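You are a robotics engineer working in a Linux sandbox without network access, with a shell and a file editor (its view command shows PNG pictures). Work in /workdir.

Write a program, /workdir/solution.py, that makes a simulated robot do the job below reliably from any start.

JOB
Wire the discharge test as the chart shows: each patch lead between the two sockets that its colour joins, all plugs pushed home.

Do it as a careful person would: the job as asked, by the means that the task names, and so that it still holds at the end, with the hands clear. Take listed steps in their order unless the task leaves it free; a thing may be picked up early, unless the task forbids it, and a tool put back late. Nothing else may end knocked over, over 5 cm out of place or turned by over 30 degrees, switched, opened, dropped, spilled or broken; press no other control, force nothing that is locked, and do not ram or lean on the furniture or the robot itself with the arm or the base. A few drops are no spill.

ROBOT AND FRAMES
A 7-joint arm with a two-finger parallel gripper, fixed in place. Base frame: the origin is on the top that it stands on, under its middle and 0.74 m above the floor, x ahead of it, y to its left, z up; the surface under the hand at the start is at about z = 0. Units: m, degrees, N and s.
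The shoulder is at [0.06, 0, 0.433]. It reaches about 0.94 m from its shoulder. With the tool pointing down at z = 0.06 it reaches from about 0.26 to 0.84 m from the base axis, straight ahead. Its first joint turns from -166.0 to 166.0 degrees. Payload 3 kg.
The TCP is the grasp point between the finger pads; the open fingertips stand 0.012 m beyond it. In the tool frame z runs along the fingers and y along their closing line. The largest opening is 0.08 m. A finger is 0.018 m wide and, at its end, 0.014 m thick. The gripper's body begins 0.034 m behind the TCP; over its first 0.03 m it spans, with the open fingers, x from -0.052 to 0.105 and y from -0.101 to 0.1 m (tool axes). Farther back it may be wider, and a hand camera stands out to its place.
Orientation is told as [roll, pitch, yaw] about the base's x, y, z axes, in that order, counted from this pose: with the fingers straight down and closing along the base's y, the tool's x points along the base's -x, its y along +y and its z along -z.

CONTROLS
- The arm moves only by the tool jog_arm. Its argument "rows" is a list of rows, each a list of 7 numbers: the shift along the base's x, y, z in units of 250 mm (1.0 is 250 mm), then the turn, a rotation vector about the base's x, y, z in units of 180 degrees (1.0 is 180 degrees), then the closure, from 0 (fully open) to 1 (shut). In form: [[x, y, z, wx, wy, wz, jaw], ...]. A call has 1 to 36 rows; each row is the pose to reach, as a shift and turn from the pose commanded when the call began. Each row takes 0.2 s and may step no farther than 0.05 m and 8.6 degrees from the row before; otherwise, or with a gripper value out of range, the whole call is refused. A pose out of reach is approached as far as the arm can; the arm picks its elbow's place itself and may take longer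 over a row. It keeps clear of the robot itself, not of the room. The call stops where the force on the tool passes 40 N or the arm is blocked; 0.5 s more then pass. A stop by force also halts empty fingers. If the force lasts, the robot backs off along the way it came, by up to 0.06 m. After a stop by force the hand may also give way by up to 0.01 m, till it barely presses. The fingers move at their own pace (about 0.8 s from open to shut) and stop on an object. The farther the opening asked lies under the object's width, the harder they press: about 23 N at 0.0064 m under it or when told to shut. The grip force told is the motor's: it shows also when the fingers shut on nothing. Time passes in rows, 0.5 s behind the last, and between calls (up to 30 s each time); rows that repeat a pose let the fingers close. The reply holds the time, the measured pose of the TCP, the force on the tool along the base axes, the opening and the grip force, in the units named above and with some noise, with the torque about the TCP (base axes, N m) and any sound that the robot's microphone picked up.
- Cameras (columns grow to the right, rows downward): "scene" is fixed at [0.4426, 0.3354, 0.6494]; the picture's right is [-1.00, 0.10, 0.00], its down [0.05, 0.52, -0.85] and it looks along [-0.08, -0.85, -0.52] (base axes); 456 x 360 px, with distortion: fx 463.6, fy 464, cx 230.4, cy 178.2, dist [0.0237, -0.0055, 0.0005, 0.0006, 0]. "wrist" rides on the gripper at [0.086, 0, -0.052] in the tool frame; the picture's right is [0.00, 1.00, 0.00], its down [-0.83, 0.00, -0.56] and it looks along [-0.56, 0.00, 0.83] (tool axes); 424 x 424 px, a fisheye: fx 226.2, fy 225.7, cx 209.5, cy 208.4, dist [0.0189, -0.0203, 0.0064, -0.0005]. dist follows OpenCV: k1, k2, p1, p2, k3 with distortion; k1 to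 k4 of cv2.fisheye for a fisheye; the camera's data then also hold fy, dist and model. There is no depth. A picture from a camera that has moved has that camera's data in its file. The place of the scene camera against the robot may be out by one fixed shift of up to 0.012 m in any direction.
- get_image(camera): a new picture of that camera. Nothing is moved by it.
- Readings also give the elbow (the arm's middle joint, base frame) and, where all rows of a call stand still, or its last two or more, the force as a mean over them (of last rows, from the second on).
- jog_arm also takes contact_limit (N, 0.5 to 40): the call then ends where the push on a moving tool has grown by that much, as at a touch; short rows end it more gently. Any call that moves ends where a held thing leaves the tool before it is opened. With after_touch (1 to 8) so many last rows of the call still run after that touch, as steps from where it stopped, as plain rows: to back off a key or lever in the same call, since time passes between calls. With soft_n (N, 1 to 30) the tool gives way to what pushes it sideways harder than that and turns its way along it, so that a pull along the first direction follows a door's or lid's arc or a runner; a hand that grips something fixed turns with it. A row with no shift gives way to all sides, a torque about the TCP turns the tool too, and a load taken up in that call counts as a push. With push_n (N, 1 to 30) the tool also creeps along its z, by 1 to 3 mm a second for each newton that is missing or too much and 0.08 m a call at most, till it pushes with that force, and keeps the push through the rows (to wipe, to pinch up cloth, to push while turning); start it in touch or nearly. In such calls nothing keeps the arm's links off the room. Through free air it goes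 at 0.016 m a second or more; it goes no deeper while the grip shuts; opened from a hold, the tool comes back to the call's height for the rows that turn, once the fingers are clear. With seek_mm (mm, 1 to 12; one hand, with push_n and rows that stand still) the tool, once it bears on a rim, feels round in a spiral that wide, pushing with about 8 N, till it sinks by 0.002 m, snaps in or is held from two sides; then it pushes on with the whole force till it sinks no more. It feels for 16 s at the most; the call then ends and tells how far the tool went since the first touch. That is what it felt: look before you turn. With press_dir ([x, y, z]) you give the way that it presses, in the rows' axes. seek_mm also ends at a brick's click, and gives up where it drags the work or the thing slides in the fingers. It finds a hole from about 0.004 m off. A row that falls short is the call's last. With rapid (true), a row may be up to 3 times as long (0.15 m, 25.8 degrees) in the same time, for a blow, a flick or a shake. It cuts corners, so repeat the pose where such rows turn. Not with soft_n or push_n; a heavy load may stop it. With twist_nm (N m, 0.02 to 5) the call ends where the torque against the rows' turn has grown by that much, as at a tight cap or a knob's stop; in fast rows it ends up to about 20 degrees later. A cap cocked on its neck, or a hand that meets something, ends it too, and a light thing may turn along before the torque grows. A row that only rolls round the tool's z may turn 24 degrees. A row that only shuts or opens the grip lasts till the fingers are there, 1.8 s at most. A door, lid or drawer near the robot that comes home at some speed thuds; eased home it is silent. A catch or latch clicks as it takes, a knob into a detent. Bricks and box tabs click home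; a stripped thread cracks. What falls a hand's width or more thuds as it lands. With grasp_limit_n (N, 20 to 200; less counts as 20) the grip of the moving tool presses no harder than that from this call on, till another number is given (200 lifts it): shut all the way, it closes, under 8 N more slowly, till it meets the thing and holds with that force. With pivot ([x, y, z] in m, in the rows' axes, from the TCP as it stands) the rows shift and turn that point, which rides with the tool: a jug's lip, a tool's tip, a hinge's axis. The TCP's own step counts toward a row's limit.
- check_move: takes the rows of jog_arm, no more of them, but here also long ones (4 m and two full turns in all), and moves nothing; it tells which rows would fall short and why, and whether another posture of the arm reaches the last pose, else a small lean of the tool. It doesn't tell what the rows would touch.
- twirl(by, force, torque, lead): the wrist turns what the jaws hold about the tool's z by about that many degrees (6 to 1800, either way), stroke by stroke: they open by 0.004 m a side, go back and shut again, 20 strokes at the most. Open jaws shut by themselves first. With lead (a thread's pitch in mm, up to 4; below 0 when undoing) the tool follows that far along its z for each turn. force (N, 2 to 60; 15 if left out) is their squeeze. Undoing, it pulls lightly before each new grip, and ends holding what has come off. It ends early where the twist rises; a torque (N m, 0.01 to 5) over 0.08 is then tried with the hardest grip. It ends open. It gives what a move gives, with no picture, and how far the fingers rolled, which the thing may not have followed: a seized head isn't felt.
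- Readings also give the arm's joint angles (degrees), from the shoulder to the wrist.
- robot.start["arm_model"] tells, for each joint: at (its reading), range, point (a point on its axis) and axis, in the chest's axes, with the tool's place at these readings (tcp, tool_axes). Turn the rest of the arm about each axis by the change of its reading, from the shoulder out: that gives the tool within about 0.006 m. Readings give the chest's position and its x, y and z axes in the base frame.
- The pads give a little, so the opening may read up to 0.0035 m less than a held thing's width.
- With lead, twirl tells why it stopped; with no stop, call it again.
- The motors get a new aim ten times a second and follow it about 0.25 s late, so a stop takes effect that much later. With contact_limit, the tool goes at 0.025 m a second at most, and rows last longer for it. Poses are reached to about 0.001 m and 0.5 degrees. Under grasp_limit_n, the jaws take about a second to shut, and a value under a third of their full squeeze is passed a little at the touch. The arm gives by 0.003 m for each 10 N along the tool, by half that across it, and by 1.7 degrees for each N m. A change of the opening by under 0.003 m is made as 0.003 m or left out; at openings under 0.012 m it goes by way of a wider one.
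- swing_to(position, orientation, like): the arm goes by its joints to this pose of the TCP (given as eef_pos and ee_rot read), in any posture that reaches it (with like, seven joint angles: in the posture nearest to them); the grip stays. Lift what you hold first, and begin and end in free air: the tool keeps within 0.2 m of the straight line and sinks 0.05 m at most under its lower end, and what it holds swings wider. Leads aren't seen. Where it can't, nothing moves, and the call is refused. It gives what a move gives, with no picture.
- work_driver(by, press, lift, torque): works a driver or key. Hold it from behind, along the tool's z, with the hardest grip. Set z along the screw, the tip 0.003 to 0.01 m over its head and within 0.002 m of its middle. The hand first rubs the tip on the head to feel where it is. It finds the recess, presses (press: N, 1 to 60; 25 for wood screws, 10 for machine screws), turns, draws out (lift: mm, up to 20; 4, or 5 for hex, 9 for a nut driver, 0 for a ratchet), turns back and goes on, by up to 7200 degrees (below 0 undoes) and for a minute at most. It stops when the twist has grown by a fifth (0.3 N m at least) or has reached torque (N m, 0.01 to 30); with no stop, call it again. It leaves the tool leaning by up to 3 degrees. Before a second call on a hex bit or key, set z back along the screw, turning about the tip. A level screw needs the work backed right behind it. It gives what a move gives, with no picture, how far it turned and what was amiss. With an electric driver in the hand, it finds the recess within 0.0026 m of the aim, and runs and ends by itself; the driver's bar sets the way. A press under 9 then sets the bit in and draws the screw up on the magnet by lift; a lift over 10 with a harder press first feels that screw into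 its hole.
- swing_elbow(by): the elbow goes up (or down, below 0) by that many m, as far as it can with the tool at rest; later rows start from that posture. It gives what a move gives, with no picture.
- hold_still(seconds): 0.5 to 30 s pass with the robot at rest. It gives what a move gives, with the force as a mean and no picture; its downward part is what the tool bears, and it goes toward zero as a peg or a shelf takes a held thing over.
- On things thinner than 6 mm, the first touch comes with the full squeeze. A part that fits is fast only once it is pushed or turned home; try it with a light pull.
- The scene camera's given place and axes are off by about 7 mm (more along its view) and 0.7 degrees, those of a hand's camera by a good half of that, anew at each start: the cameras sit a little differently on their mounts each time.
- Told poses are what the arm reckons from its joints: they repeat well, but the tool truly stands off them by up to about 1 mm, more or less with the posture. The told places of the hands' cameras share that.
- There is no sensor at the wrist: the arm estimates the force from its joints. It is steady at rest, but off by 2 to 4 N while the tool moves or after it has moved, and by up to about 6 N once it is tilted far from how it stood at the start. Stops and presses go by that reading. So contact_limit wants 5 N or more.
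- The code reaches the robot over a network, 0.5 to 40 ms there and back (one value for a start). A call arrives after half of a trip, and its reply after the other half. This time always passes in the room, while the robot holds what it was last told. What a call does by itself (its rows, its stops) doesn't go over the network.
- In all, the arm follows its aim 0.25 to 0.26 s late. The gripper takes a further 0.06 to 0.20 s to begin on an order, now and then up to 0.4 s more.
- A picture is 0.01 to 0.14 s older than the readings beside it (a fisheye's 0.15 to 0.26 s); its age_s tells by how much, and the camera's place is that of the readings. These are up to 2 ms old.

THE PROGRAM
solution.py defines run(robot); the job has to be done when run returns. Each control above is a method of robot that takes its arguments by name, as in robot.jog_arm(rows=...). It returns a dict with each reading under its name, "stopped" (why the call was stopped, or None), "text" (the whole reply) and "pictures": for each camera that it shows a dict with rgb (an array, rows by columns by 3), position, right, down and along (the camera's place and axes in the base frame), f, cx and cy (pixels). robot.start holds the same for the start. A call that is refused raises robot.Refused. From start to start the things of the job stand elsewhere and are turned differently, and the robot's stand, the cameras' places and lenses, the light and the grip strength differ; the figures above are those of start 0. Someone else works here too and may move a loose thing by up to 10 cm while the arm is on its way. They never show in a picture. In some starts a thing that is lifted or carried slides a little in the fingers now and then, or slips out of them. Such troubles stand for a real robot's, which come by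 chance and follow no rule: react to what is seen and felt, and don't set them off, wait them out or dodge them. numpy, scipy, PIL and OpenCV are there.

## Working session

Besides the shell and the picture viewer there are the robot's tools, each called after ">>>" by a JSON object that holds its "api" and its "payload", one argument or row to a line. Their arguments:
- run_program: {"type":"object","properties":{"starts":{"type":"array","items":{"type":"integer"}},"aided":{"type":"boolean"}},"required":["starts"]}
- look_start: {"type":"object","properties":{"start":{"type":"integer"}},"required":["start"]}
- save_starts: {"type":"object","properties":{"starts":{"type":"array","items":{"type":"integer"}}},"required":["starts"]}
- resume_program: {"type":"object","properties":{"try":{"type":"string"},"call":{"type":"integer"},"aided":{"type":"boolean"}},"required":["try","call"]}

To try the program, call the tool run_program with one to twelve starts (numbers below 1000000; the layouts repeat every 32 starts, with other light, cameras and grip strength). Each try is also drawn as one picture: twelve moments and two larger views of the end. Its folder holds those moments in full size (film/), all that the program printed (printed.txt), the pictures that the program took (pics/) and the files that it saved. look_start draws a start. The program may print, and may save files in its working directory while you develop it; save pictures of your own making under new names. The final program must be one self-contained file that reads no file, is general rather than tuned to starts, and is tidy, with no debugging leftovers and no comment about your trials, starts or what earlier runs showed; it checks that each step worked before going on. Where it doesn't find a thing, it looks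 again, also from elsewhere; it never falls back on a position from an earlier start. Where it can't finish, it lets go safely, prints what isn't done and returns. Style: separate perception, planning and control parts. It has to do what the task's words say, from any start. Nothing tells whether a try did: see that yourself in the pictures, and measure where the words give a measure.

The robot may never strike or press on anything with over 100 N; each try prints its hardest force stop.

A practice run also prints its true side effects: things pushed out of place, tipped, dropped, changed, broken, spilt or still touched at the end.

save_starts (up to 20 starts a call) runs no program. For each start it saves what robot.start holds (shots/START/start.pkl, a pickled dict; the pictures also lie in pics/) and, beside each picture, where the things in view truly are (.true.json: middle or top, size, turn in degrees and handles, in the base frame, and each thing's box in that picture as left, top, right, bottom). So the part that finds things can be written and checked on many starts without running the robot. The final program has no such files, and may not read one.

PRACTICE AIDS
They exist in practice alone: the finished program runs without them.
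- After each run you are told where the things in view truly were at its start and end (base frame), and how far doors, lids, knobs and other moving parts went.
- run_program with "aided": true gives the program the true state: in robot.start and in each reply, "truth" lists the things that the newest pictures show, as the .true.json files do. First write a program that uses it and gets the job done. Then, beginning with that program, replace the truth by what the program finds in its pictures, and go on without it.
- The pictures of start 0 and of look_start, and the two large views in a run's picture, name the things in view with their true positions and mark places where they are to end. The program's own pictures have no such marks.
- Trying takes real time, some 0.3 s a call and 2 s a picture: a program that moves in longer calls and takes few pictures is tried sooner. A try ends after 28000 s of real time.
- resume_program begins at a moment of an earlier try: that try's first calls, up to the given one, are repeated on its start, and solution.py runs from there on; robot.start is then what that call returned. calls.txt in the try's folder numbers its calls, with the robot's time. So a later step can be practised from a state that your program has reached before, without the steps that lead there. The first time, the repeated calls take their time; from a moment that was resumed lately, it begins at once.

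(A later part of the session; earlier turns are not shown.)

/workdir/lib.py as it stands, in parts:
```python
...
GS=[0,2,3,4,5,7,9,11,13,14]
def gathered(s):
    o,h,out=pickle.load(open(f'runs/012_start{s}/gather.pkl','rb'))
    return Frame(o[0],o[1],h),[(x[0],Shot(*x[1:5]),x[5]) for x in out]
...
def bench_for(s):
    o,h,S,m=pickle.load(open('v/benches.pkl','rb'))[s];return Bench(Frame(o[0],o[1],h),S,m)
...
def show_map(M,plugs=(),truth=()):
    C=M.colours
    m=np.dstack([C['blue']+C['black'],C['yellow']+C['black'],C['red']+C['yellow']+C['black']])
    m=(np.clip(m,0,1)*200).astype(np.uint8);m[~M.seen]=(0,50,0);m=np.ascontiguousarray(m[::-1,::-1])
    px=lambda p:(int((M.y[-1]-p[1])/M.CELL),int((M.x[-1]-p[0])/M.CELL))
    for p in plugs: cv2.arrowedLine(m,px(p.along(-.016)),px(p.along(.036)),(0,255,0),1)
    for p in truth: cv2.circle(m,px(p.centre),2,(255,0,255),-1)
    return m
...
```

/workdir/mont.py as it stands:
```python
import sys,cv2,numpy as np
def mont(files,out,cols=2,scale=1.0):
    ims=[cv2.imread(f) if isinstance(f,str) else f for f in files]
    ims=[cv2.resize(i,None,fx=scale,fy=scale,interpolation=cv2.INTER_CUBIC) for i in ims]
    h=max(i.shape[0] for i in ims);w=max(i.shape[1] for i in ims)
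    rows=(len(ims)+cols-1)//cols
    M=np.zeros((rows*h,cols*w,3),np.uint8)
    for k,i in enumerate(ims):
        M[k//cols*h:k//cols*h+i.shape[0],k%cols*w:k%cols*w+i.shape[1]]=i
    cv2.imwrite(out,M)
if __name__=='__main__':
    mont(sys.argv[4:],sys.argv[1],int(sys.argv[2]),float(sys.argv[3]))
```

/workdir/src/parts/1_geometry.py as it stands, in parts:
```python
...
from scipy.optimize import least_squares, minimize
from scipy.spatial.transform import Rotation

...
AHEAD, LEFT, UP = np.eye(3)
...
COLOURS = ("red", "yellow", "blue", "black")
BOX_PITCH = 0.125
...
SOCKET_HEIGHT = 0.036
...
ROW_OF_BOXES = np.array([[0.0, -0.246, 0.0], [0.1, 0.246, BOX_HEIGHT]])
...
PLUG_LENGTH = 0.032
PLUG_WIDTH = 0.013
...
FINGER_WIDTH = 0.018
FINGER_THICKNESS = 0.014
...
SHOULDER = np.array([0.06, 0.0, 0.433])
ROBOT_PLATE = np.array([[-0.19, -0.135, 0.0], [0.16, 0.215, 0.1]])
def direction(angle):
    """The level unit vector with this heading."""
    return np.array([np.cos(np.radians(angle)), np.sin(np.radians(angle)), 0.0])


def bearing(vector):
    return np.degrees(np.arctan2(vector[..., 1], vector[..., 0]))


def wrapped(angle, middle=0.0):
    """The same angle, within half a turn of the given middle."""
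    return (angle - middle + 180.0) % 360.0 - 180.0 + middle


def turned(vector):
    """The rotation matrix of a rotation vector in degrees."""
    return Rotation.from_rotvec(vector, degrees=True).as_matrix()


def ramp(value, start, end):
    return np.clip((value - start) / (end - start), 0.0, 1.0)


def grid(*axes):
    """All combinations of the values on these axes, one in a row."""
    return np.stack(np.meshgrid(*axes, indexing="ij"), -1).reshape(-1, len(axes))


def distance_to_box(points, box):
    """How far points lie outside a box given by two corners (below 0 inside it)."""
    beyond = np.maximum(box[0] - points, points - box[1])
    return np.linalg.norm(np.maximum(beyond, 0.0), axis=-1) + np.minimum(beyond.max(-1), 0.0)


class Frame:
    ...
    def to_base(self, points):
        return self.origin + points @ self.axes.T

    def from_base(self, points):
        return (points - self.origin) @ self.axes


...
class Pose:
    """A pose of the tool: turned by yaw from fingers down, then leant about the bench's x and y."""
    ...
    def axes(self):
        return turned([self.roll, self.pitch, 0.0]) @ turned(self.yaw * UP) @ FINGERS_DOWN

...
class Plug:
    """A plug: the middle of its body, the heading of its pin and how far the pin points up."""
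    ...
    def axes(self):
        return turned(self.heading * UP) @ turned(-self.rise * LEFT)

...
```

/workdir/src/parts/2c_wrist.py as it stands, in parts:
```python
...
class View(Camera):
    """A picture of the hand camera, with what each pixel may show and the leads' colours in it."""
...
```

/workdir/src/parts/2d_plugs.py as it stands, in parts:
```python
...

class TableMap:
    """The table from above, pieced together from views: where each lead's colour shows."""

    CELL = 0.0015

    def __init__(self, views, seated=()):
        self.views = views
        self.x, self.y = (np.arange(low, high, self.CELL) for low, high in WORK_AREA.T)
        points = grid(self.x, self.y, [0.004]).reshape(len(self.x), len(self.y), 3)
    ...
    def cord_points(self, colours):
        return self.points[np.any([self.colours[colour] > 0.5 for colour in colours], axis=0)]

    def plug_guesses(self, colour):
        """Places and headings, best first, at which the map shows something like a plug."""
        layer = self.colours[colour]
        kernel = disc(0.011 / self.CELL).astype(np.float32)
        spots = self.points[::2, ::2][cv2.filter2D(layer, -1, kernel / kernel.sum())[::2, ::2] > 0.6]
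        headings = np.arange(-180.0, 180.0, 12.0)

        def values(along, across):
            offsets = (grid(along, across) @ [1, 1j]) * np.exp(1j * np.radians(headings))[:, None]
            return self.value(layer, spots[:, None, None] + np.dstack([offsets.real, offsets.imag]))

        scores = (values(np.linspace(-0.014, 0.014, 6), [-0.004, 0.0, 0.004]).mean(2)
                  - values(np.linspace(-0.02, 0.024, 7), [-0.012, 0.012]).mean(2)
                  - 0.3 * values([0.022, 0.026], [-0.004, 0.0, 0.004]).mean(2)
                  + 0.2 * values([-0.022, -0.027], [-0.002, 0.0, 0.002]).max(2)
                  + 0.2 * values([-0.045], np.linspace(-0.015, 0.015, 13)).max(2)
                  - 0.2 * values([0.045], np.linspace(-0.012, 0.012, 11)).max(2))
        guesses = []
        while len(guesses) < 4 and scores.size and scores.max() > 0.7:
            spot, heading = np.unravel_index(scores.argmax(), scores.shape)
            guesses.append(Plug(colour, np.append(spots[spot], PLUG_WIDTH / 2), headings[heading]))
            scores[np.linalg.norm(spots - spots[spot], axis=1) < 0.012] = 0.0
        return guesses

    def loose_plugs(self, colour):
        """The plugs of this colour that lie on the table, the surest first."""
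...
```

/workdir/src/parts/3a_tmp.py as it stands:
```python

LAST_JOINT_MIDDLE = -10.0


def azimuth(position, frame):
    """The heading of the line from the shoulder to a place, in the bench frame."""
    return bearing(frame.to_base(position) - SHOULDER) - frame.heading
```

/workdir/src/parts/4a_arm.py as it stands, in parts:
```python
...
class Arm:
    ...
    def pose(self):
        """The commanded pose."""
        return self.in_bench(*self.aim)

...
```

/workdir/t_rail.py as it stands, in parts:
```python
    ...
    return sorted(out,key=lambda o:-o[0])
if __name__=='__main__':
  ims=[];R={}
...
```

```bash
cd /workdir; rm src/parts/3a_tmp.py; cat > src/parts/3a_plan.py <<'E'

# ======================================================================================
# Planning
# ======================================================================================

GRIP_RISE = 0.0095          # of the TCP over a plug's axis: the fingertips pass over cords
PINCH_HEIGHT = 0.0125       # of the TCP when it pinches a cord on the table
LAST_JOINT_MIDDLE = -10.0   # of the turns that the wrist and a swing of the elbow allow
SHORT_CORD, LONG_CORD = 0.3, 0.8
RESCUE_COST = 2.5           # costs are counted in moves of a plug
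HAND_OUTLINE = np.vstack([grid([-0.016, 0.016], np.linspace(-0.102, 0.102, 13)),
                          grid([0.035, 0.052], [-0.015, 0.015]),
                          grid([-0.107, -0.085, -0.06], [-0.025, 0.025])]) @ [1, 1j]
PARKING_SPOTS = grid([-0.085, -0.11, -0.135, -0.16, -0.19, -0.215], np.arange(-8, 9) * BOX_PITCH / 4, [PLUG_WIDTH / 2])


@dataclass(frozen=True)
class Grasp:
    pose: Pose
    opening: float
    cost: float


@dataclass(frozen=True)
class Step:
    """Take a plug (or its cord) and put it into a socket, or let go of it at a pose."""

    plug: Plug
    grasp: Grasp
    cost: float
    socket: int = None
    release: Pose = None
    by_cord: bool = False


# ---- Where the hand can go -------------------------------------------------------------


def azimuth(positions, frame):
    """The heading of the line from the shoulder to each place, in the bench frame."""
    return bearing(frame.to_base(positions) - SHOULDER) - frame.heading


def within_reach(positions, yaws, frame, up=UP):
    """Whether the arm reaches these poses, with the hand standing along up."""
    out = positions - frame.from_base(SHOULDER)
    last_joint = wrapped(bearing(out) - yaws, LAST_JOINT_MIDDLE)
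    swing = np.radians(bearing(out) - np.maximum(last_joint - 105.0, 0.0))
    side = np.stack([np.cos(swing), np.sin(swing), np.zeros_like(swing)], -1)
    side = side - np.multiply.outer(side @ up, up)
    wrist = out + 0.207 * up - 0.088 * side / np.linalg.norm(side, axis=-1, keepdims=True)
    return (np.linalg.norm(wrist, axis=-1) < 0.71) & (np.linalg.norm(out[..., :2], axis=-1) > 0.228) & (last_joint < 155.0)


def hand_fits(positions, yaws, frame):
    """Whether the upright hand can stand low over the table at these poses."""
    yaws = np.broadcast_to(yaws, positions.shape[:-1])
    flat = HAND_OUTLINE * np.exp(1j * np.radians(yaws))[..., None]
    outline = positions[..., None, :] * [1, 1, 0] + np.stack([flat.real, flat.imag, np.zeros(flat.shape)], -1)
    clear = ((distance_to_box(outline[..., :2], ROW_OF_BOXES[:, :2]) > 0.0035)
             & (distance_to_box(frame.to_base(outline)[..., :2], ROBOT_PLATE[:, :2]) > 0.022)
             & (outline[..., 0] < ROW_OF_BOXES[1, 0]))
    return clear.all(-1) & within_reach(positions, yaws, frame)


def roll_to_reach(position, frame):
    """The least roll about a plug's pin with which the arm reaches a place."""
    rolls = np.arange(0.0, 20.0)
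    return next((roll for roll in rolls if within_reach(position, 0.0, frame, turned(roll * AHEAD) @ UP)), rolls[-1])


def finger_room(positions, yaws, half_spans, obstacles):
    """For each pose, how far the nearest obstacle point lies from what the fingers sweep."""
    nearby = obstacles[np.linalg.norm(obstacles[:, :2] - positions[:, :2].mean(0), axis=1) < 0.3]
    local = (nearby[:, :2] @ [1, 1j] - (positions[:, :2] @ [1, 1j])[:, None]) * np.exp(-1j * np.radians(yaws))[:, None]
    return np.hypot(np.maximum(np.abs(local.real) - FINGER_WIDTH / 2, 0.0),
                    np.maximum(np.abs(local.imag) - np.reshape(half_spans, (-1, 1)), 0.0)).min(1, initial=1.0)


def distance_to(points, obstacles):
    """The level distance from each point to the nearest obstacle point."""
    return cKDTree(obstacles[:, :2]).query(points[..., :2])[0] if len(obstacles) else np.ones(points.shape[:-1])


def footprint(plugs):
    """Points round the bodies of these plugs and along their pins and sleeves."""
    shape = np.vstack([grid(np.linspace(-0.5, 0.5, 9) * PLUG_LENGTH, [-PLUG_WIDTH / 2, PLUG_WIDTH / 2], [0.0]),
                       grid([-0.025, -0.02, 0.021, 0.026, 0.031, 0.036], [-0.002, 0.002], [0.0])])
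    return np.array([plug.centre + shape @ plug.axes.T for plug in plugs]).reshape(-1, 3)


def seated_plug(colour, socket):
    """A plug as it sits in the socket at this place."""
    return Plug(colour, socket - PLUG_LENGTH / 2 * AHEAD)


def cost_of_twist(twist):
    return 0.5 * (twist / 20.0) ** 2


class Planner:
    """Chooses the next step from how the leads lie.

    A lead is plugged in once no other plug lies in its bay, the strip of table that its cord
    will cover. The short leads are springy, so they are walked there, one plug at a time.
    Where the leads block each other's bays, one is first walked out of the way."""

    def __init__(self, bench, wiring, seated, loose, table, failed):
        self.bench, self.frame, self.wiring = bench, bench.frame, wiring
        self.seated, self.loose, self.table, self.failed = seated, loose, table, failed
        self.hanging = grid(np.arange(-0.09, 0.0, 0.005), bench.sockets[sorted(seated), 1], [SOCKET_HEIGHT])

    def next_step(self):
        """The best step, or None if there is none."""
        colours = [colour for colour in COLOURS if self.plugs(colour)]
        begun = [colour for colour in colours if self.is_short(colour) and len(self.free_sockets(colour)) == 1]
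        choices = ((self.plug_in(colour) for colour in begun),
                   (self.plug_in(colour) for colour in colours if not self.is_short(colour)),
                   (self.plug_in(colour) for colour in colours if self.is_short(colour)),
                   (self.walk(colour, aside=True) for colour in colours if self.is_in_the_way(colour)),
                   (self.plug_in(colour, regardless=True) for colour in colours))
        for choice in choices:
            steps = [step for step in choice if step]
            if steps:
                return min(steps, key=lambda step: step.cost)
        return None

    # ---- The state of the job

    def plugs(self, colour):
        return [plug for plug in self.loose if plug.colour == colour]

    def others(self, colour):
        return [plug for plug in self.loose if plug.colour != colour]

    def free_sockets(self, colour):
        """The lead's empty sockets, from right to left."""
        return sorted(set(self.wiring[colour]) - self.seated, key=lambda socket: self.bench.sockets[socket, 1])

    def is_short(self, colour):
        return np.ptp(self.bench.sockets[self.wiring[colour], 1]) < SHORT_CORD / 2

    def in_bay(self, points, sockets):
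        lanes = self.bench.sockets[list(sockets), 1]
        return (points[..., 0] > -0.175) & (np.abs(points[..., 1, None] - lanes) < 0.034).any(-1)

    def in_other_bays(self, points, colour):
        return self.in_bay(points, [socket for other in COLOURS if other != colour for socket in self.free_sockets(other)])

    def is_blocked(self, colour, sockets):
        return any(self.in_bay(plug.centre, sockets) for plug in self.others(colour))

    def is_in_the_way(self, colour):
        plugs = self.plugs(colour)
        return self.is_short(colour) and len(plugs) == 2 and any(self.in_other_bays(p.centre, colour) for p in plugs)

    def foreign_cords(self, colour):
        return self.table.cord_points([other for other in COLOURS if other != colour])

    # ---- Grasps

    def cost_of_failures(self, positions, yaws):
        return sum(1.0 * (np.linalg.norm(positions - pose.position, axis=1) < 0.005) * (np.abs(wrapped(yaws - pose.yaw)) < 7.0)
                   + 0.7 * (np.linalg.norm(positions - pose.position, axis=1) < 0.02) for pose in self.failed)

    def grasp(self, plug, backwards=False):
        """The best grasp of a plug's body, or None. Closing fingers turn a plug into line."""
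        along, twist, play = grid([-0.002, -0.008, 0.004], np.arange(-30.0, 31.0, 10.0), [0.012, 0.006]).T
        height = plug.centre[2] if plug.centre[2] > 0.009 else PLUG_WIDTH / 2
        positions = plug.along(along) * [1, 1, 0] + (height + GRIP_RISE) * UP
        yaws = plug.heading + twist + 180.0 * backwards
        openings = PLUG_WIDTH / np.cos(np.radians(twist)) + FINGER_WIDTH * np.tan(np.radians(np.abs(twist))) + play
        spans = openings / 2 + FINGER_THICKNESS
        neighbours = [other for other in self.loose if np.linalg.norm(other.centre - plug.centre) > 0.008]
        room = np.minimum(finger_room(positions, yaws, spans, footprint(neighbours)),
                          finger_room(positions, yaws, spans + 0.016, self.hanging))
        costs = (cost_of_twist(twist) + 0.3 * (along != -0.002) + 0.15 * (play < 0.01) + 0.7 * ramp(room, 0.005, 0.001)
                 + 0.2 * (finger_room(positions, yaws, spans, self.foreign_cords(plug.colour)) == 0.0)
                 + self.cost_of_failures(positions, yaws))
        costs[(room < 0.001) | ~hand_fits(positions, yaws, self.frame)] = np.inf
        costs[np.abs(yaws - wrapped(yaws, azimuth(positions, self.frame) - LAST_JOINT_MIDDLE)) % 360.0 > 1.0] = np.inf
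        best = costs.argmin()
        unwinds = backwards or wrapped(yaws[best], 100.0) < 200.0
        if costs[best] > RESCUE_COST or plug.score == 0.0 or not unwinds:
            return None
        return Grasp(Pose(positions[best], yaws[best]), openings[best], costs[best])

    def cost_to_take(self, positions, headings):
        """What it will likely cost to take plugs that lie there, allowing for some doubt."""
        twists = np.arange(-36.0, 37.0, 12.0)
        yaws = np.asarray(headings)[..., None] + twists
        fits = hand_fits(np.broadcast_to(positions[..., None, :] + GRIP_RISE * UP, (*yaws.shape, 3)), yaws, self.frame)
        fits &= wrapped(yaws, 100.0) < 200.0
        return np.mean([np.where(fits & (np.abs(twists - doubt) < 30.0), cost_of_twist(twists - doubt), RESCUE_COST).min(-1)
                        for doubt in (-12.0, 0.0, 12.0)], axis=0)

    def cost_to_park(self, spots, colour):
        """What it costs to lay a plug down at these spots, with its pin toward the boxes."""
        plugs, cords = footprint(self.others(colour)), self.foreign_cords(colour)
        gap = distance_to(spots[:, None] + grid([-0.012, 0.0, 0.025], [0.0], [0.0]), plugs).min(1)
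        trail = distance_to(spots[:, None] + grid(np.arange(-0.14, -0.03, 0.01), [0.0], [0.0]), plugs).min(1)
        on_cord = distance_to(spots[:, None] + grid([-0.012, 0.0, 0.012], [0.0], [0.0]), cords).min(1)
        costs = 0.6 * ramp(gap, 0.05, 0.03) + 0.5 * (trail < 0.02) + 0.25 * ramp(on_cord, 0.025, 0.01)
        under_leads = self.in_bay(spots, [socket for socket in self.seated if socket not in self.wiring[colour]])
        fits = hand_fits(spots + GRIP_RISE * UP, 0.0, self.frame) & hand_fits(spots - 0.008 * AHEAD, 0.0, self.frame)
        return np.where(fits & (gap > 0.03) & ~under_leads, costs + 0.1 * (spots[:, 0] < -0.2), np.inf)

    # ---- Steps

    def take(self, plug, cost, socket=None, spot=None):
        """The step that takes a plug to a socket or a spot, or one that makes it fit to be taken."""
        grasp = self.grasp(plug)
        if grasp is None:
            step = self.turn_round(plug) or self.tug(plug)
            return step and replace(step, cost=cost + RESCUE_COST + step.cost)
        release = None if spot is None else Pose(spot + GRIP_RISE * UP - 0.002 * AHEAD)
        return Step(plug, grasp, cost + grasp.cost, socket, release)

    def plug_in(self, colour, regardless=False):
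        """The next step toward plugging a lead in; None while its bay is blocked."""
        plugs, sockets = sorted(self.plugs(colour), key=lambda plug: plug.centre[1]), self.free_sockets(colour)
        if len(plugs) < len(sockets):
            sockets = [min(sockets, key=lambda socket: abs(self.bench.sockets[socket, 1] - plugs[0].centre[1]))]
        if self.is_short(colour) and len(self.free_sockets(colour)) == 2:
            is_free = regardless or not self.is_blocked(colour, sockets)
            return self.walk(colour) if len(plugs) == 2 and is_free else None
        steps = [self.take(plug, 1.0, socket) for plug, socket in zip(plugs, sockets)
                 if regardless or not self.is_blocked(colour, [socket])]
        return min((step for step in steps if step), key=lambda step: step.cost, default=None)

    def walk(self, colour, aside=False):
        """The first of the cheapest moves, by its two plugs in turn, that plug a short lead in.

        With aside, they only bring it out of the other leads' bays."""
        plugs, sockets = self.plugs(colour), self.free_sockets(colour)
        leftward = np.cross(UP, AHEAD + sum(direction(plug.heading) for plug in plugs))
        plugs.sort(key=lambda plug: plug.centre @ leftward)
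        seats = [seated_plug(colour, self.bench.sockets[socket]).centre for socket in sockets]
        places = np.vstack([[plug.centre for plug in plugs], seats, PARKING_SPOTS])
        swings = np.arange(-96.0, 97.0, 8.0)
        taking = self.cost_to_take(places[:, None], np.broadcast_to(swings, (len(places), len(swings))))
        taking[2:4] = np.inf
        parking = np.concatenate([np.full(4, np.inf), self.cost_to_park(PARKING_SPOTS, colour)])

        # Tables by [side, place of the plug just moved, place of the other one].
        ahead, left = np.moveaxis((places[:, None] - places)[..., :2], 2, 0)
        moving, then_taking, ending = np.full((3, 2, len(places), len(places)), np.inf)
        way_left = 6.0 * np.linalg.norm(places - np.mean(seats, axis=0), axis=1)
        for side, outward in enumerate((-1.0, 1.0)):
            apart, span = outward * left, np.hypot(ahead, left)
            arrival = parking.copy()
            arrival[2 + side] = np.inf if aside else 0.0
            strain = 0.5 * ramp(span, 0.13, 0.19) ** 2 + 0.3 * ramp(ahead, -0.06, -0.1) + 0.3 * ramp(apart, 0.055, 0.04)
            moving[side] = np.where((apart > 0.04) & (ahead > -0.1) & (span < 0.19), 1.0 + arrival[:, None] + strain, np.inf)
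            swing = -outward * (300.0 * (apart - 0.064) + 420.0 * np.maximum(ahead, 0.0))
            then_taking[side] = taking[np.arange(len(places)), np.abs(swing[..., None] - swings).argmin(-1)]
            if aside:
                settled = np.where(self.in_other_bays(places, colour), np.inf, way_left)
                ending[side] = settled[:, None] + settled + then_taking[side]
            else:
                ending[side, 2 + side, 3 - side] = 0.0
        to_go = ending
        for _ in range(10):
            to_go = np.minimum(ending, then_taking + (moving + to_go).min(1)[::-1, :, None])

        steps = []
        for side, plug in enumerate(plugs):
            totals = (moving + to_go)[side, :, 1 - side] - aside * way_left[:2].sum()
            place = totals.argmin()
            if np.isfinite(totals[place]):
                goal = {"socket": sockets[side]} if place == 2 + side else {"spot": places[place]}
                steps.append(self.take(plug, totals[place], **goal))
        return min((step for step in steps if step), key=lambda step: step.cost, default=None)

    def turn_round(self, plug):
        """The step that takes a plug which points the wrong way, and lays it down straight."""
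        grasp = self.grasp(plug, backwards=True) if wrapped(plug.heading) < -50.0 else None
        if grasp is None:
            return None
        costs = self.cost_to_park(PARKING_SPOTS, plug.colour) + 20.0 * np.linalg.norm(PARKING_SPOTS - plug.centre, axis=1)
        costs[~hand_fits(PARKING_SPOTS + GRIP_RISE * UP, 180.0, self.frame)] = np.inf
        costs[distance_to(PARKING_SPOTS, footprint([p for p in self.plugs(plug.colour) if p is not plug])) < 0.035] = np.inf
        if costs.min() > 2.5:
            return None
        return Step(plug, grasp, 0.0, release=Pose(PARKING_SPOTS[costs.argmin()] + GRIP_RISE * UP, 180.0))

    def pinch(self, plug):
        """The best pinch of a plug's cord and the cord's course from there to the plug, or None."""
        cord = self.table.trace_cord(plug)
        usable = np.flatnonzero(cord.is_plain & (cord.lengths > 0.035) & (cord.lengths < (0.13 if self.is_short(plug.colour) else 0.5)))
        if not len(usable):
            return None
        index, twist = grid(usable, [0, -20, 20, 180, 160, 200]).T
        positions = np.column_stack([cord.points[index], np.full(len(index), PINCH_HEIGHT)])
        yaws = cord.headings[index] + twist
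        opening, span = 0.016, 0.008 + FINGER_THICKNESS
        costs = (8.0 * cord.lengths[index] + cost_of_twist(wrapped(2 * twist) / 2) + 0.3 * np.abs(wrapped(yaws - 45.0)) / 180.0
                 + self.cost_of_failures(positions, yaws)
                 + 2.0 * ramp(finger_room(positions, yaws, span, self.foreign_cords(plug.colour)), 0.004, 0.0))
        room = np.minimum(finger_room(positions, yaws, span, footprint(self.loose)),
                          finger_room(positions, yaws, span + 0.016, self.hanging))
        costs[(room < 0.003) | (positions[:, 0] < -0.315) | ~hand_fits(positions, yaws, self.frame)] = np.inf
        best = costs.argmin()
        if not np.isfinite(costs[best]):
            return None
        return Grasp(Pose(positions[best], yaws[best]), opening, costs[best]), cord.course(index[best])

    def tug(self, plug):
        """The step that drags a plug by its cord to where it can be taken."""
        found = self.pinch(plug)
        if found is None:
            return None
        grasp, course = found
        length, heading = grid([0.03, 0.05, 0.08, 0.11, 0.15, 0.2, 0.25], np.arange(0.0, 360.0, 15.0)).T
        pulls = length[:, None] * np.column_stack([np.cos(np.radians(heading)), np.sin(np.radians(heading))])
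        ends = grasp.pose.position + pulls @ np.eye(2, 3)

        # Each link of the cord follows the one before it.
        chain = np.tile(course, (len(pulls), 1, 1))
        links = np.linalg.norm(np.diff(course, axis=0), axis=1)
        obstacles = footprint([other for other in self.loose if other is not plug])
        swept = np.zeros(len(pulls))
        for _ in range(25):
            chain[:, 0] += pulls / 25
            for link, size in enumerate(links):
                offset = chain[:, link + 1] - chain[:, link]
                chain[:, link + 1] = chain[:, link] + offset * np.minimum(size / np.linalg.norm(offset, axis=1), 1.0)[:, None]
            swept += (distance_to(chain, obstacles).min(1) < 0.01) / 25
        places = np.column_stack([chain[:, -1], np.full(len(pulls), PLUG_WIDTH / 2)])
        headings = bearing(chain[:, -1] - chain[:, -2])

        good_spots = PARKING_SPOTS[self.cost_to_take(PARKING_SPOTS, np.zeros(len(PARKING_SPOTS))) == 0.0]
        short_of = places + 0.3 * (plug.centre - places)
        costs = (self.cost_to_take(places, headings) + 0.5 * self.cost_to_take(short_of, headings)
                 + 15.0 * distance_to(places, good_spots) + 3.0 * length + swept + 0.3 * np.abs(headings) / 90.0
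                 + 2.0 * ramp(distance_to(places, np.vstack([obstacles, self.hanging])), 0.045, 0.025)
                 + 5.0 * ramp(np.linalg.norm(places - plug.centre, axis=1), 0.025, 0.0))
        yaws = np.full(len(pulls), grasp.pose.yaw)
        allowed = hand_fits(ends, yaws, self.frame) & (ends[:, 0] > -0.3)
        allowed &= finger_room(ends, yaws, 0.008 + FINGER_THICKNESS, np.vstack([obstacles, self.hanging])) > 0.005
        for socket in self.seated & set(self.wiring[plug.colour]):
            slack = (SHORT_CORD if self.is_short(plug.colour) else LONG_CORD) + 0.025 - links.sum()
            allowed &= np.linalg.norm(ends - (self.bench.sockets[socket] - 0.04 * AHEAD), axis=1) < 0.85 * slack
        if not allowed.any():
            return None
        best = np.where(allowed, costs, np.inf).argmin()
        return Step(plug, grasp, 0.1 * costs[best], release=replace(grasp.pose, position=ends[best]), by_cord=True)

E
python3 - <<'E'
p='/workdir/src/parts/1_geometry.py';s=open(p).read()
s=s.replace("from scipy.spatial.transform","from scipy.sparse.csgraph import dijkstra\nfrom scipy.spatial import cKDTree\nfrom scipy.spatial.transform")
open(p,'w').write(s)
p='/workdir/src/parts/2d_plugs.py';s=open(p).read()
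s=s.replace('''class TableMap:''','''class Cord:
    """The points of a cord, each with its heading and with the way along the cord from a plug."""

    def __init__(self, points, start):
        tree = cKDTree(points)
        points = np.array([points[near].mean(0) for near in tree.query_ball_point(points, 0.005)]).reshape(-1, 2)
        self.points = np.vstack([start[:2], np.unique(np.round(points / 0.003), axis=0) * 0.003])
        offsets = (self.points[:, None] - self.points) @ [1, 1j]
        gaps = np.abs(offsets)
        _, self.previous = dijkstra(gaps + 6.0 * np.maximum(gaps - 0.012, 0.0), indices=0, return_predecessors=True)
        self.lengths = np.array([np.linalg.norm(np.diff(self.way(index), axis=0), axis=1).sum() for index in range(len(gaps))])
        near = gaps < 0.014
        spread = (near * offsets ** 2).sum(1)
        self.headings = np.degrees(np.angle(spread)) / 2
        straight = np.abs(spread) > 0.8 * (near * gaps ** 2).sum(1)
        self.is_plain = straight & (near.sum(1) >= 7) & (np.abs((near * offsets).sum(1)) < 0.003 * near.sum(1))

    def way(self, index):
        indices = [index]
        while indices[-1] > 0:
            indices.append(self.previous[indices[-1]])
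        return self.points[indices]

    def course(self, index):
        """Evenly spaced points from this one back to the plug."""
        way = self.way(index)
        gone = np.append(0.0, np.cumsum(np.linalg.norm(np.diff(way, axis=0), axis=1)))
        marks = np.linspace(0.0, gone[-1], 2 + int(gone[-1] / 0.045))
        return np.column_stack([np.interp(marks, gone, coordinate) for coordinate in way.T])


class TableMap:''')
s=s.replace('''    def plug_guesses(self''','''    def trace_cord(self, plug):
        return Cord(self.cord_points([plug.colour]), plug.centre)

    def plug_guesses(self''')
open(p,'w').write(s)
E
cat > t_plan.py <<'E'
exec(open('lib.py').read())
W={'red': [1, 2], 'yellow': [3, 4], 'blue': [5, 6], 'black': [0, 7]}
def desc(st):
    if st is None: return None
    f=lambda v:np.round(np.array(v[:2])*1000).astype(int).tolist()
    return f"{st.plug.colour} {f(st.plug.centre)} h{st.plug.heading:.0f} grasp {f(st.grasp.pose.position)} y{st.grasp.pose.yaw:.0f} o{st.grasp.opening*1000:.0f} c{st.grasp.cost:.1f} -> "+(f"socket {st.socket}" if st.socket is not None else f"{f(st.release.position)} y{st.release.yaw:.0f}")+(' CORD' if st.by_cord else '')+f" cost {st.cost:.1f}"
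if __name__=='__main__':
  ims=[]
  for s in GS:
    f,o=gathered(s);b=bench_for(s)
    M=TableMap([View(x[1],b) for x in o[8:11]])
    loose=[p for c in COLOURS for p in M.loose_plugs(c)[:2]];seated=set();print('start',s)
    im=show_map(M,loose);px=lambda p:(int((M.y[-1]-p[1])/M.CELL),int((M.x[-1]-p[0])/M.CELL))
    for k in range(25):
        t=time.time();st=Planner(b,W,seated,loose,M,[]).next_step();print('   ',desc(st),round(time.time()-t,1))
        if st is None:break
        loose=[p for p in loose if p is not st.plug]
        if st.by_cord:
            cv2.arrowedLine(im,px(st.grasp.pose.position),px(st.release.position),(255,0,255),2)
            loose.append(replace(st.plug,centre=np.array([-.12,np.sign(st.plug.centre[1])*.2,.0065]) if st.plug.colour=='black' else st.plug.centre-.05*AHEAD))
        elif st.socket is not None: seated.add(st.socket)
        else: loose.append(replace(st.plug,centre=st.release.position-GRIP_RISE*UP,heading=0))
        if len(seated)==8:break
    ims.append(im)
  mont(ims,'v/a.png',3,1)
E
python3 t_plan.py 2>&1 | head -70
```

```text
start 0
    black [-41, 276] h0 grasp [-43, 276] y0 o25 c0.0 -> socket 0 cost 1.0 0.2
    black [-48, -235] h-1 grasp [-189, -222] y-33 o16 c1.3 -> [-241, -29] y-33 CORD cost 3.6 0.2
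    black [-120, -200] h-1 grasp [-122, -200] y9 o28 c0.1 -> socket 7 cost 1.1 0.0
    yellow [-174, 144] h4 grasp [-176, 144] y4 o25 c0.0 -> [-192, 156] y0 cost 1.2 0.5
    red [-66, -102] h-28 grasp [-67, -101] y-28 o25 c0.0 -> [-162, -94] y0 cost 12.1 0.2
    red [-96, -158] h-28 grasp [-97, -157] y-28 o25 c0.0 -> [-192, -156] y0 cost 11.0 0.2
    red [-162, -94] h0 grasp [-164, -94] y0 o25 c0.0 -> [-217, 31] y0 cost 9.9 0.2
    blue [-135, -36] h-26 grasp [-137, -35] y-26 o25 c0.2 -> [-162, -94] y0 cost 4.6 0.4
    blue [-123, 32] h-23 grasp [-125, 32] y-23 o25 c0.0 -> [-112, -31] y0 cost 3.4 0.4
    blue [-162, -94] h0 grasp [-164, -94] y0 o19 c0.1 -> socket 6 cost 2.3 0.4
    blue [-112, -31] h0 grasp [-114, -31] y0 o25 c0.2 -> socket 5 cost 1.2 0.0
    yellow [-192, 156] h0 grasp [-194, 156] y0 o25 c0.0 -> [-112, 125] y0 cost 3.6 0.4
    yellow [-196, 83] h1 grasp [-198, 83] y1 o25 c0.2 -> socket 4 cost 2.6 0.2
    yellow [-112, 125] h0 grasp [-114, 125] y0 o25 c0.0 -> socket 3 cost 1.0 0.0
    red [-192, -156] h0 grasp [-194, -156] y0 o25 c0.0 -> [-192, -31] y0 cost 5.1 0.2
    red [-217, 31] h0 grasp [-219, 31] y0 o25 c0.2 -> [-192, 156] y0 cost 4.3 0.2
    red [-192, -31] h0 grasp [-194, -31] y0 o25 c0.2 -> socket 2 cost 2.7 0.2
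    red [-192, 156] h0 grasp [-194, 156] y0 o25 c0.2 -> socket 1 cost 1.2 0.0
start 2
    black [-58, 173] h-14 grasp [-60, 173] y-14 o25 c0.0 -> socket 0 cost 1.0 0.0
    black [-184, -322] h-15 grasp [-192, -320] y-25 o28 c0.4 -> socket 7 cost 1.4 0.0
    red [-159, -66] h-28 grasp [-161, -65] y-28 o25 c0.2 -> [-192, 0] y0 cost 1.1 0.5
    blue [-86, -86] h10 grasp [-88, -87] y10 o25 c0.0 -> socket 6 cost 2.2 0.2
    blue [-97, -24] h11 grasp [-99, -24] y11 o25 c0.0 -> socket 5 cost 1.0 0.0
    yellow [-168, 130] h9 grasp [-170, 130] y9 o25 c0.0 -> [-112, 125] y0 cost 3.4 0.2
    yellow [-160, 67] h9 grasp [-162, 66] y9 o25 c0.0 -> socket 4 cost 2.4 0.2
    yellow [-112, 125] h0 grasp [-114, 125] y0 o25 c0.0 -> socket 3 cost 1.0 0.0
    red [-192, 0] h0 grasp [-194, 0] y0 o25 c0.0 -> [-192, 62] y0 cost 6.0 0.2
    red [-195, -119] h-30 grasp [-197, -118] y-30 o25 c0.2 -> [-192, 0] y0 cost 4.6 0.2
    red [-192, 62] h0 grasp [-194, 62] y0 o25 c0.2 -> [-112, 156] y0 cost 3.6 0.2
    red [-192, 0] h0 grasp [-194, 0] y0 o25 c0.0 -> socket 2 cost 2.0 0.2
    red [-112, 156] h0 grasp [-114, 156] y0 o25 c0.0 -> socket 1 cost 1.0 0.0
start 3
    black [-121, 223] h2 grasp [-123, 223] y2 o25 c0.0 -> socket 0 cost 1.0 0.2
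    black [-110, -287] h-1 grasp [-279, -246] y-70 o16 c1.7 -> [-279, -46] y-70 CORD cost 3.8 0.2
    black [-120, -200] h-1 grasp [-279, -246] y-70 o16 c2.2 -> [-300, -169] y-70 CORD cost 4.0 0.1
    black [-120, -200] h-1 grasp [-279, -246] y-70 o16 c2.2 -> [-300, -169] y-70 CORD cost 4.0 0.1
    black [-120, -200] h-1 grasp [-279, -246] y-70 o16 c2.2 -> [-300, -169] y-70 CORD cost 4.0 0.1
    black [-120, -200] h-1 grasp [-279, -246] y-70 o16 c2.2 -> [-300, -169] y-70 CORD cost 4.0 0.1
    black [-120, -200] h-1 grasp [-279, -246] y-70 o16 c2.2 -> [-300, -169] y-70 CORD cost 4.0 0.1
    black [-120, -200] h-1 grasp [-279, -246] y-70 o16 c2.2 -> [-300, -169] y-70 CORD cost 4.0 0.1
    black [-120, -200] h-1 grasp [-279, -246] y-70 o16 c2.2 -> [-300, -169] y-70 CORD cost 4.0 0.1
    black [-120, -200] h-1 grasp [-279, -246] y-70 o16 c2.2 -> [-300, -169] y-70 CORD cost 4.0 0.1
    black [-120, -200] h-1 grasp [-279, -246] y-70 o16 c2.2 -> [-300, -169] y-70 CORD cost 4.0 0.1
    black [-120, -200] h-1 grasp [-279, -246] y-70 o16 c2.2 -> [-300, -169] y-70 CORD cost 4.0 0.1
    black [-120, -200] h-1 grasp [-279, -246] y-70 o16 c2.2 -> [-300, -169] y-70 CORD cost 4.0 0.1
    black [-120, -200] h-1 grasp [-279, -246] y-70 o16 c2.2 -> [-300, -169] y-70 CORD cost 4.0 0.1
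    black [-120, -200] h-1 grasp [-279, -246] y-70 o16 c2.2 -> [-300, -169] y-70 CORD cost 4.0 0.1
    black [-120, -200] h-1 grasp [-279, -246] y-70 o16 c2.2 -> [-300, -169] y-70 CORD cost 4.0 0.1
    black [-120, -200] h-1 grasp [-279, -246] y-70 o16 c2.2 -> [-300, -169] y-70 CORD cost 4.0 0.1
    black [-120, -200] h-1 grasp [-279, -246] y-70 o16 c2.2 -> [-300, -169] y-70 CORD cost 4.0 0.1
    black [-120, -200] h-1 grasp [-279, -246] y-70 o16 c2.2 -> [-300, -169] y-70 CORD cost 4.0 0.1
    black [-120, -200] h-1 grasp [-279, -246] y-70 o16 c2.2 -> [-300, -169] y-70 CORD cost 4.0 0.1
    black [-120, -200] h-1 grasp [-279, -246] y-70 o16 c2.2 -> [-300, -169] y-70 CORD cost 4.0 0.1
    black [-120, -200] h-1 grasp [-279, -246] y-70 o16 c2.2 -> [-300, -169] y-70 CORD cost 4.0 0.1
    black [-120, -200] h-1 grasp [-279, -246] y-70 o16 c2.2 -> [-300, -169] y-70 CORD cost 4.0 0.1
    black [-120, -200] h-1 grasp [-279, -246] y-70 o16 c2.2 -> [-300, -169] y-70 CORD cost 4.0 0.1
    black [-120, -200] h-1 grasp [-279, -246] y-70 o16 c2.2 -> [-300, -169] y-70 CORD cost 4.0 0.1
start 4
    black [-146, -225] h-8 grasp [-148, -225] y-8 o25 c0.0 -> socket 7 cost 1.0 0.0
    red [-152, -138] h14 grasp [-154, -138] y14 o25 c0.0 -> [-192, -125] y0 cost 2.0 0.5
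    red [-169, -77] h14 grasp [-171, -77] y14 o25 c0.2 -> [-192, 0] y0 cost 1.0 0.4
    blue [-69, -66] h17 grasp [-71, -67] y17 o25 c0.0 -> socket 6 cost 2.5 0.1
    blue [-88, -5] h18 grasp [-90, -6] y18 o25 c0.0 -> socket 5 cost 1.0 0.0
    yellow [-76, 160] h-14 grasp [-78, 160] y-14 o25 c0.0 -> [-87, 62] y0 cost 4.8 0.1
    yellow [-61, 222] h-12 grasp [-63, 222] y-12 o25 c0.0 -> [-112, 125] y0 cost 3.4 0.1
    black [-53, 279] h-5 grasp [-249, 198] y72 o16 c2.0 -> [-249, -52] y72 CORD cost 3.6 0.3
    black [-120, 200] h-5 grasp [-122, 200] y-5 o25 c0.0 -> socket 0 cost 1.0 0.0
    yellow [-87, 62] h0 grasp [-89, 62] y0 o25 c0.0 -> socket 4 cost 2.4 0.1
```

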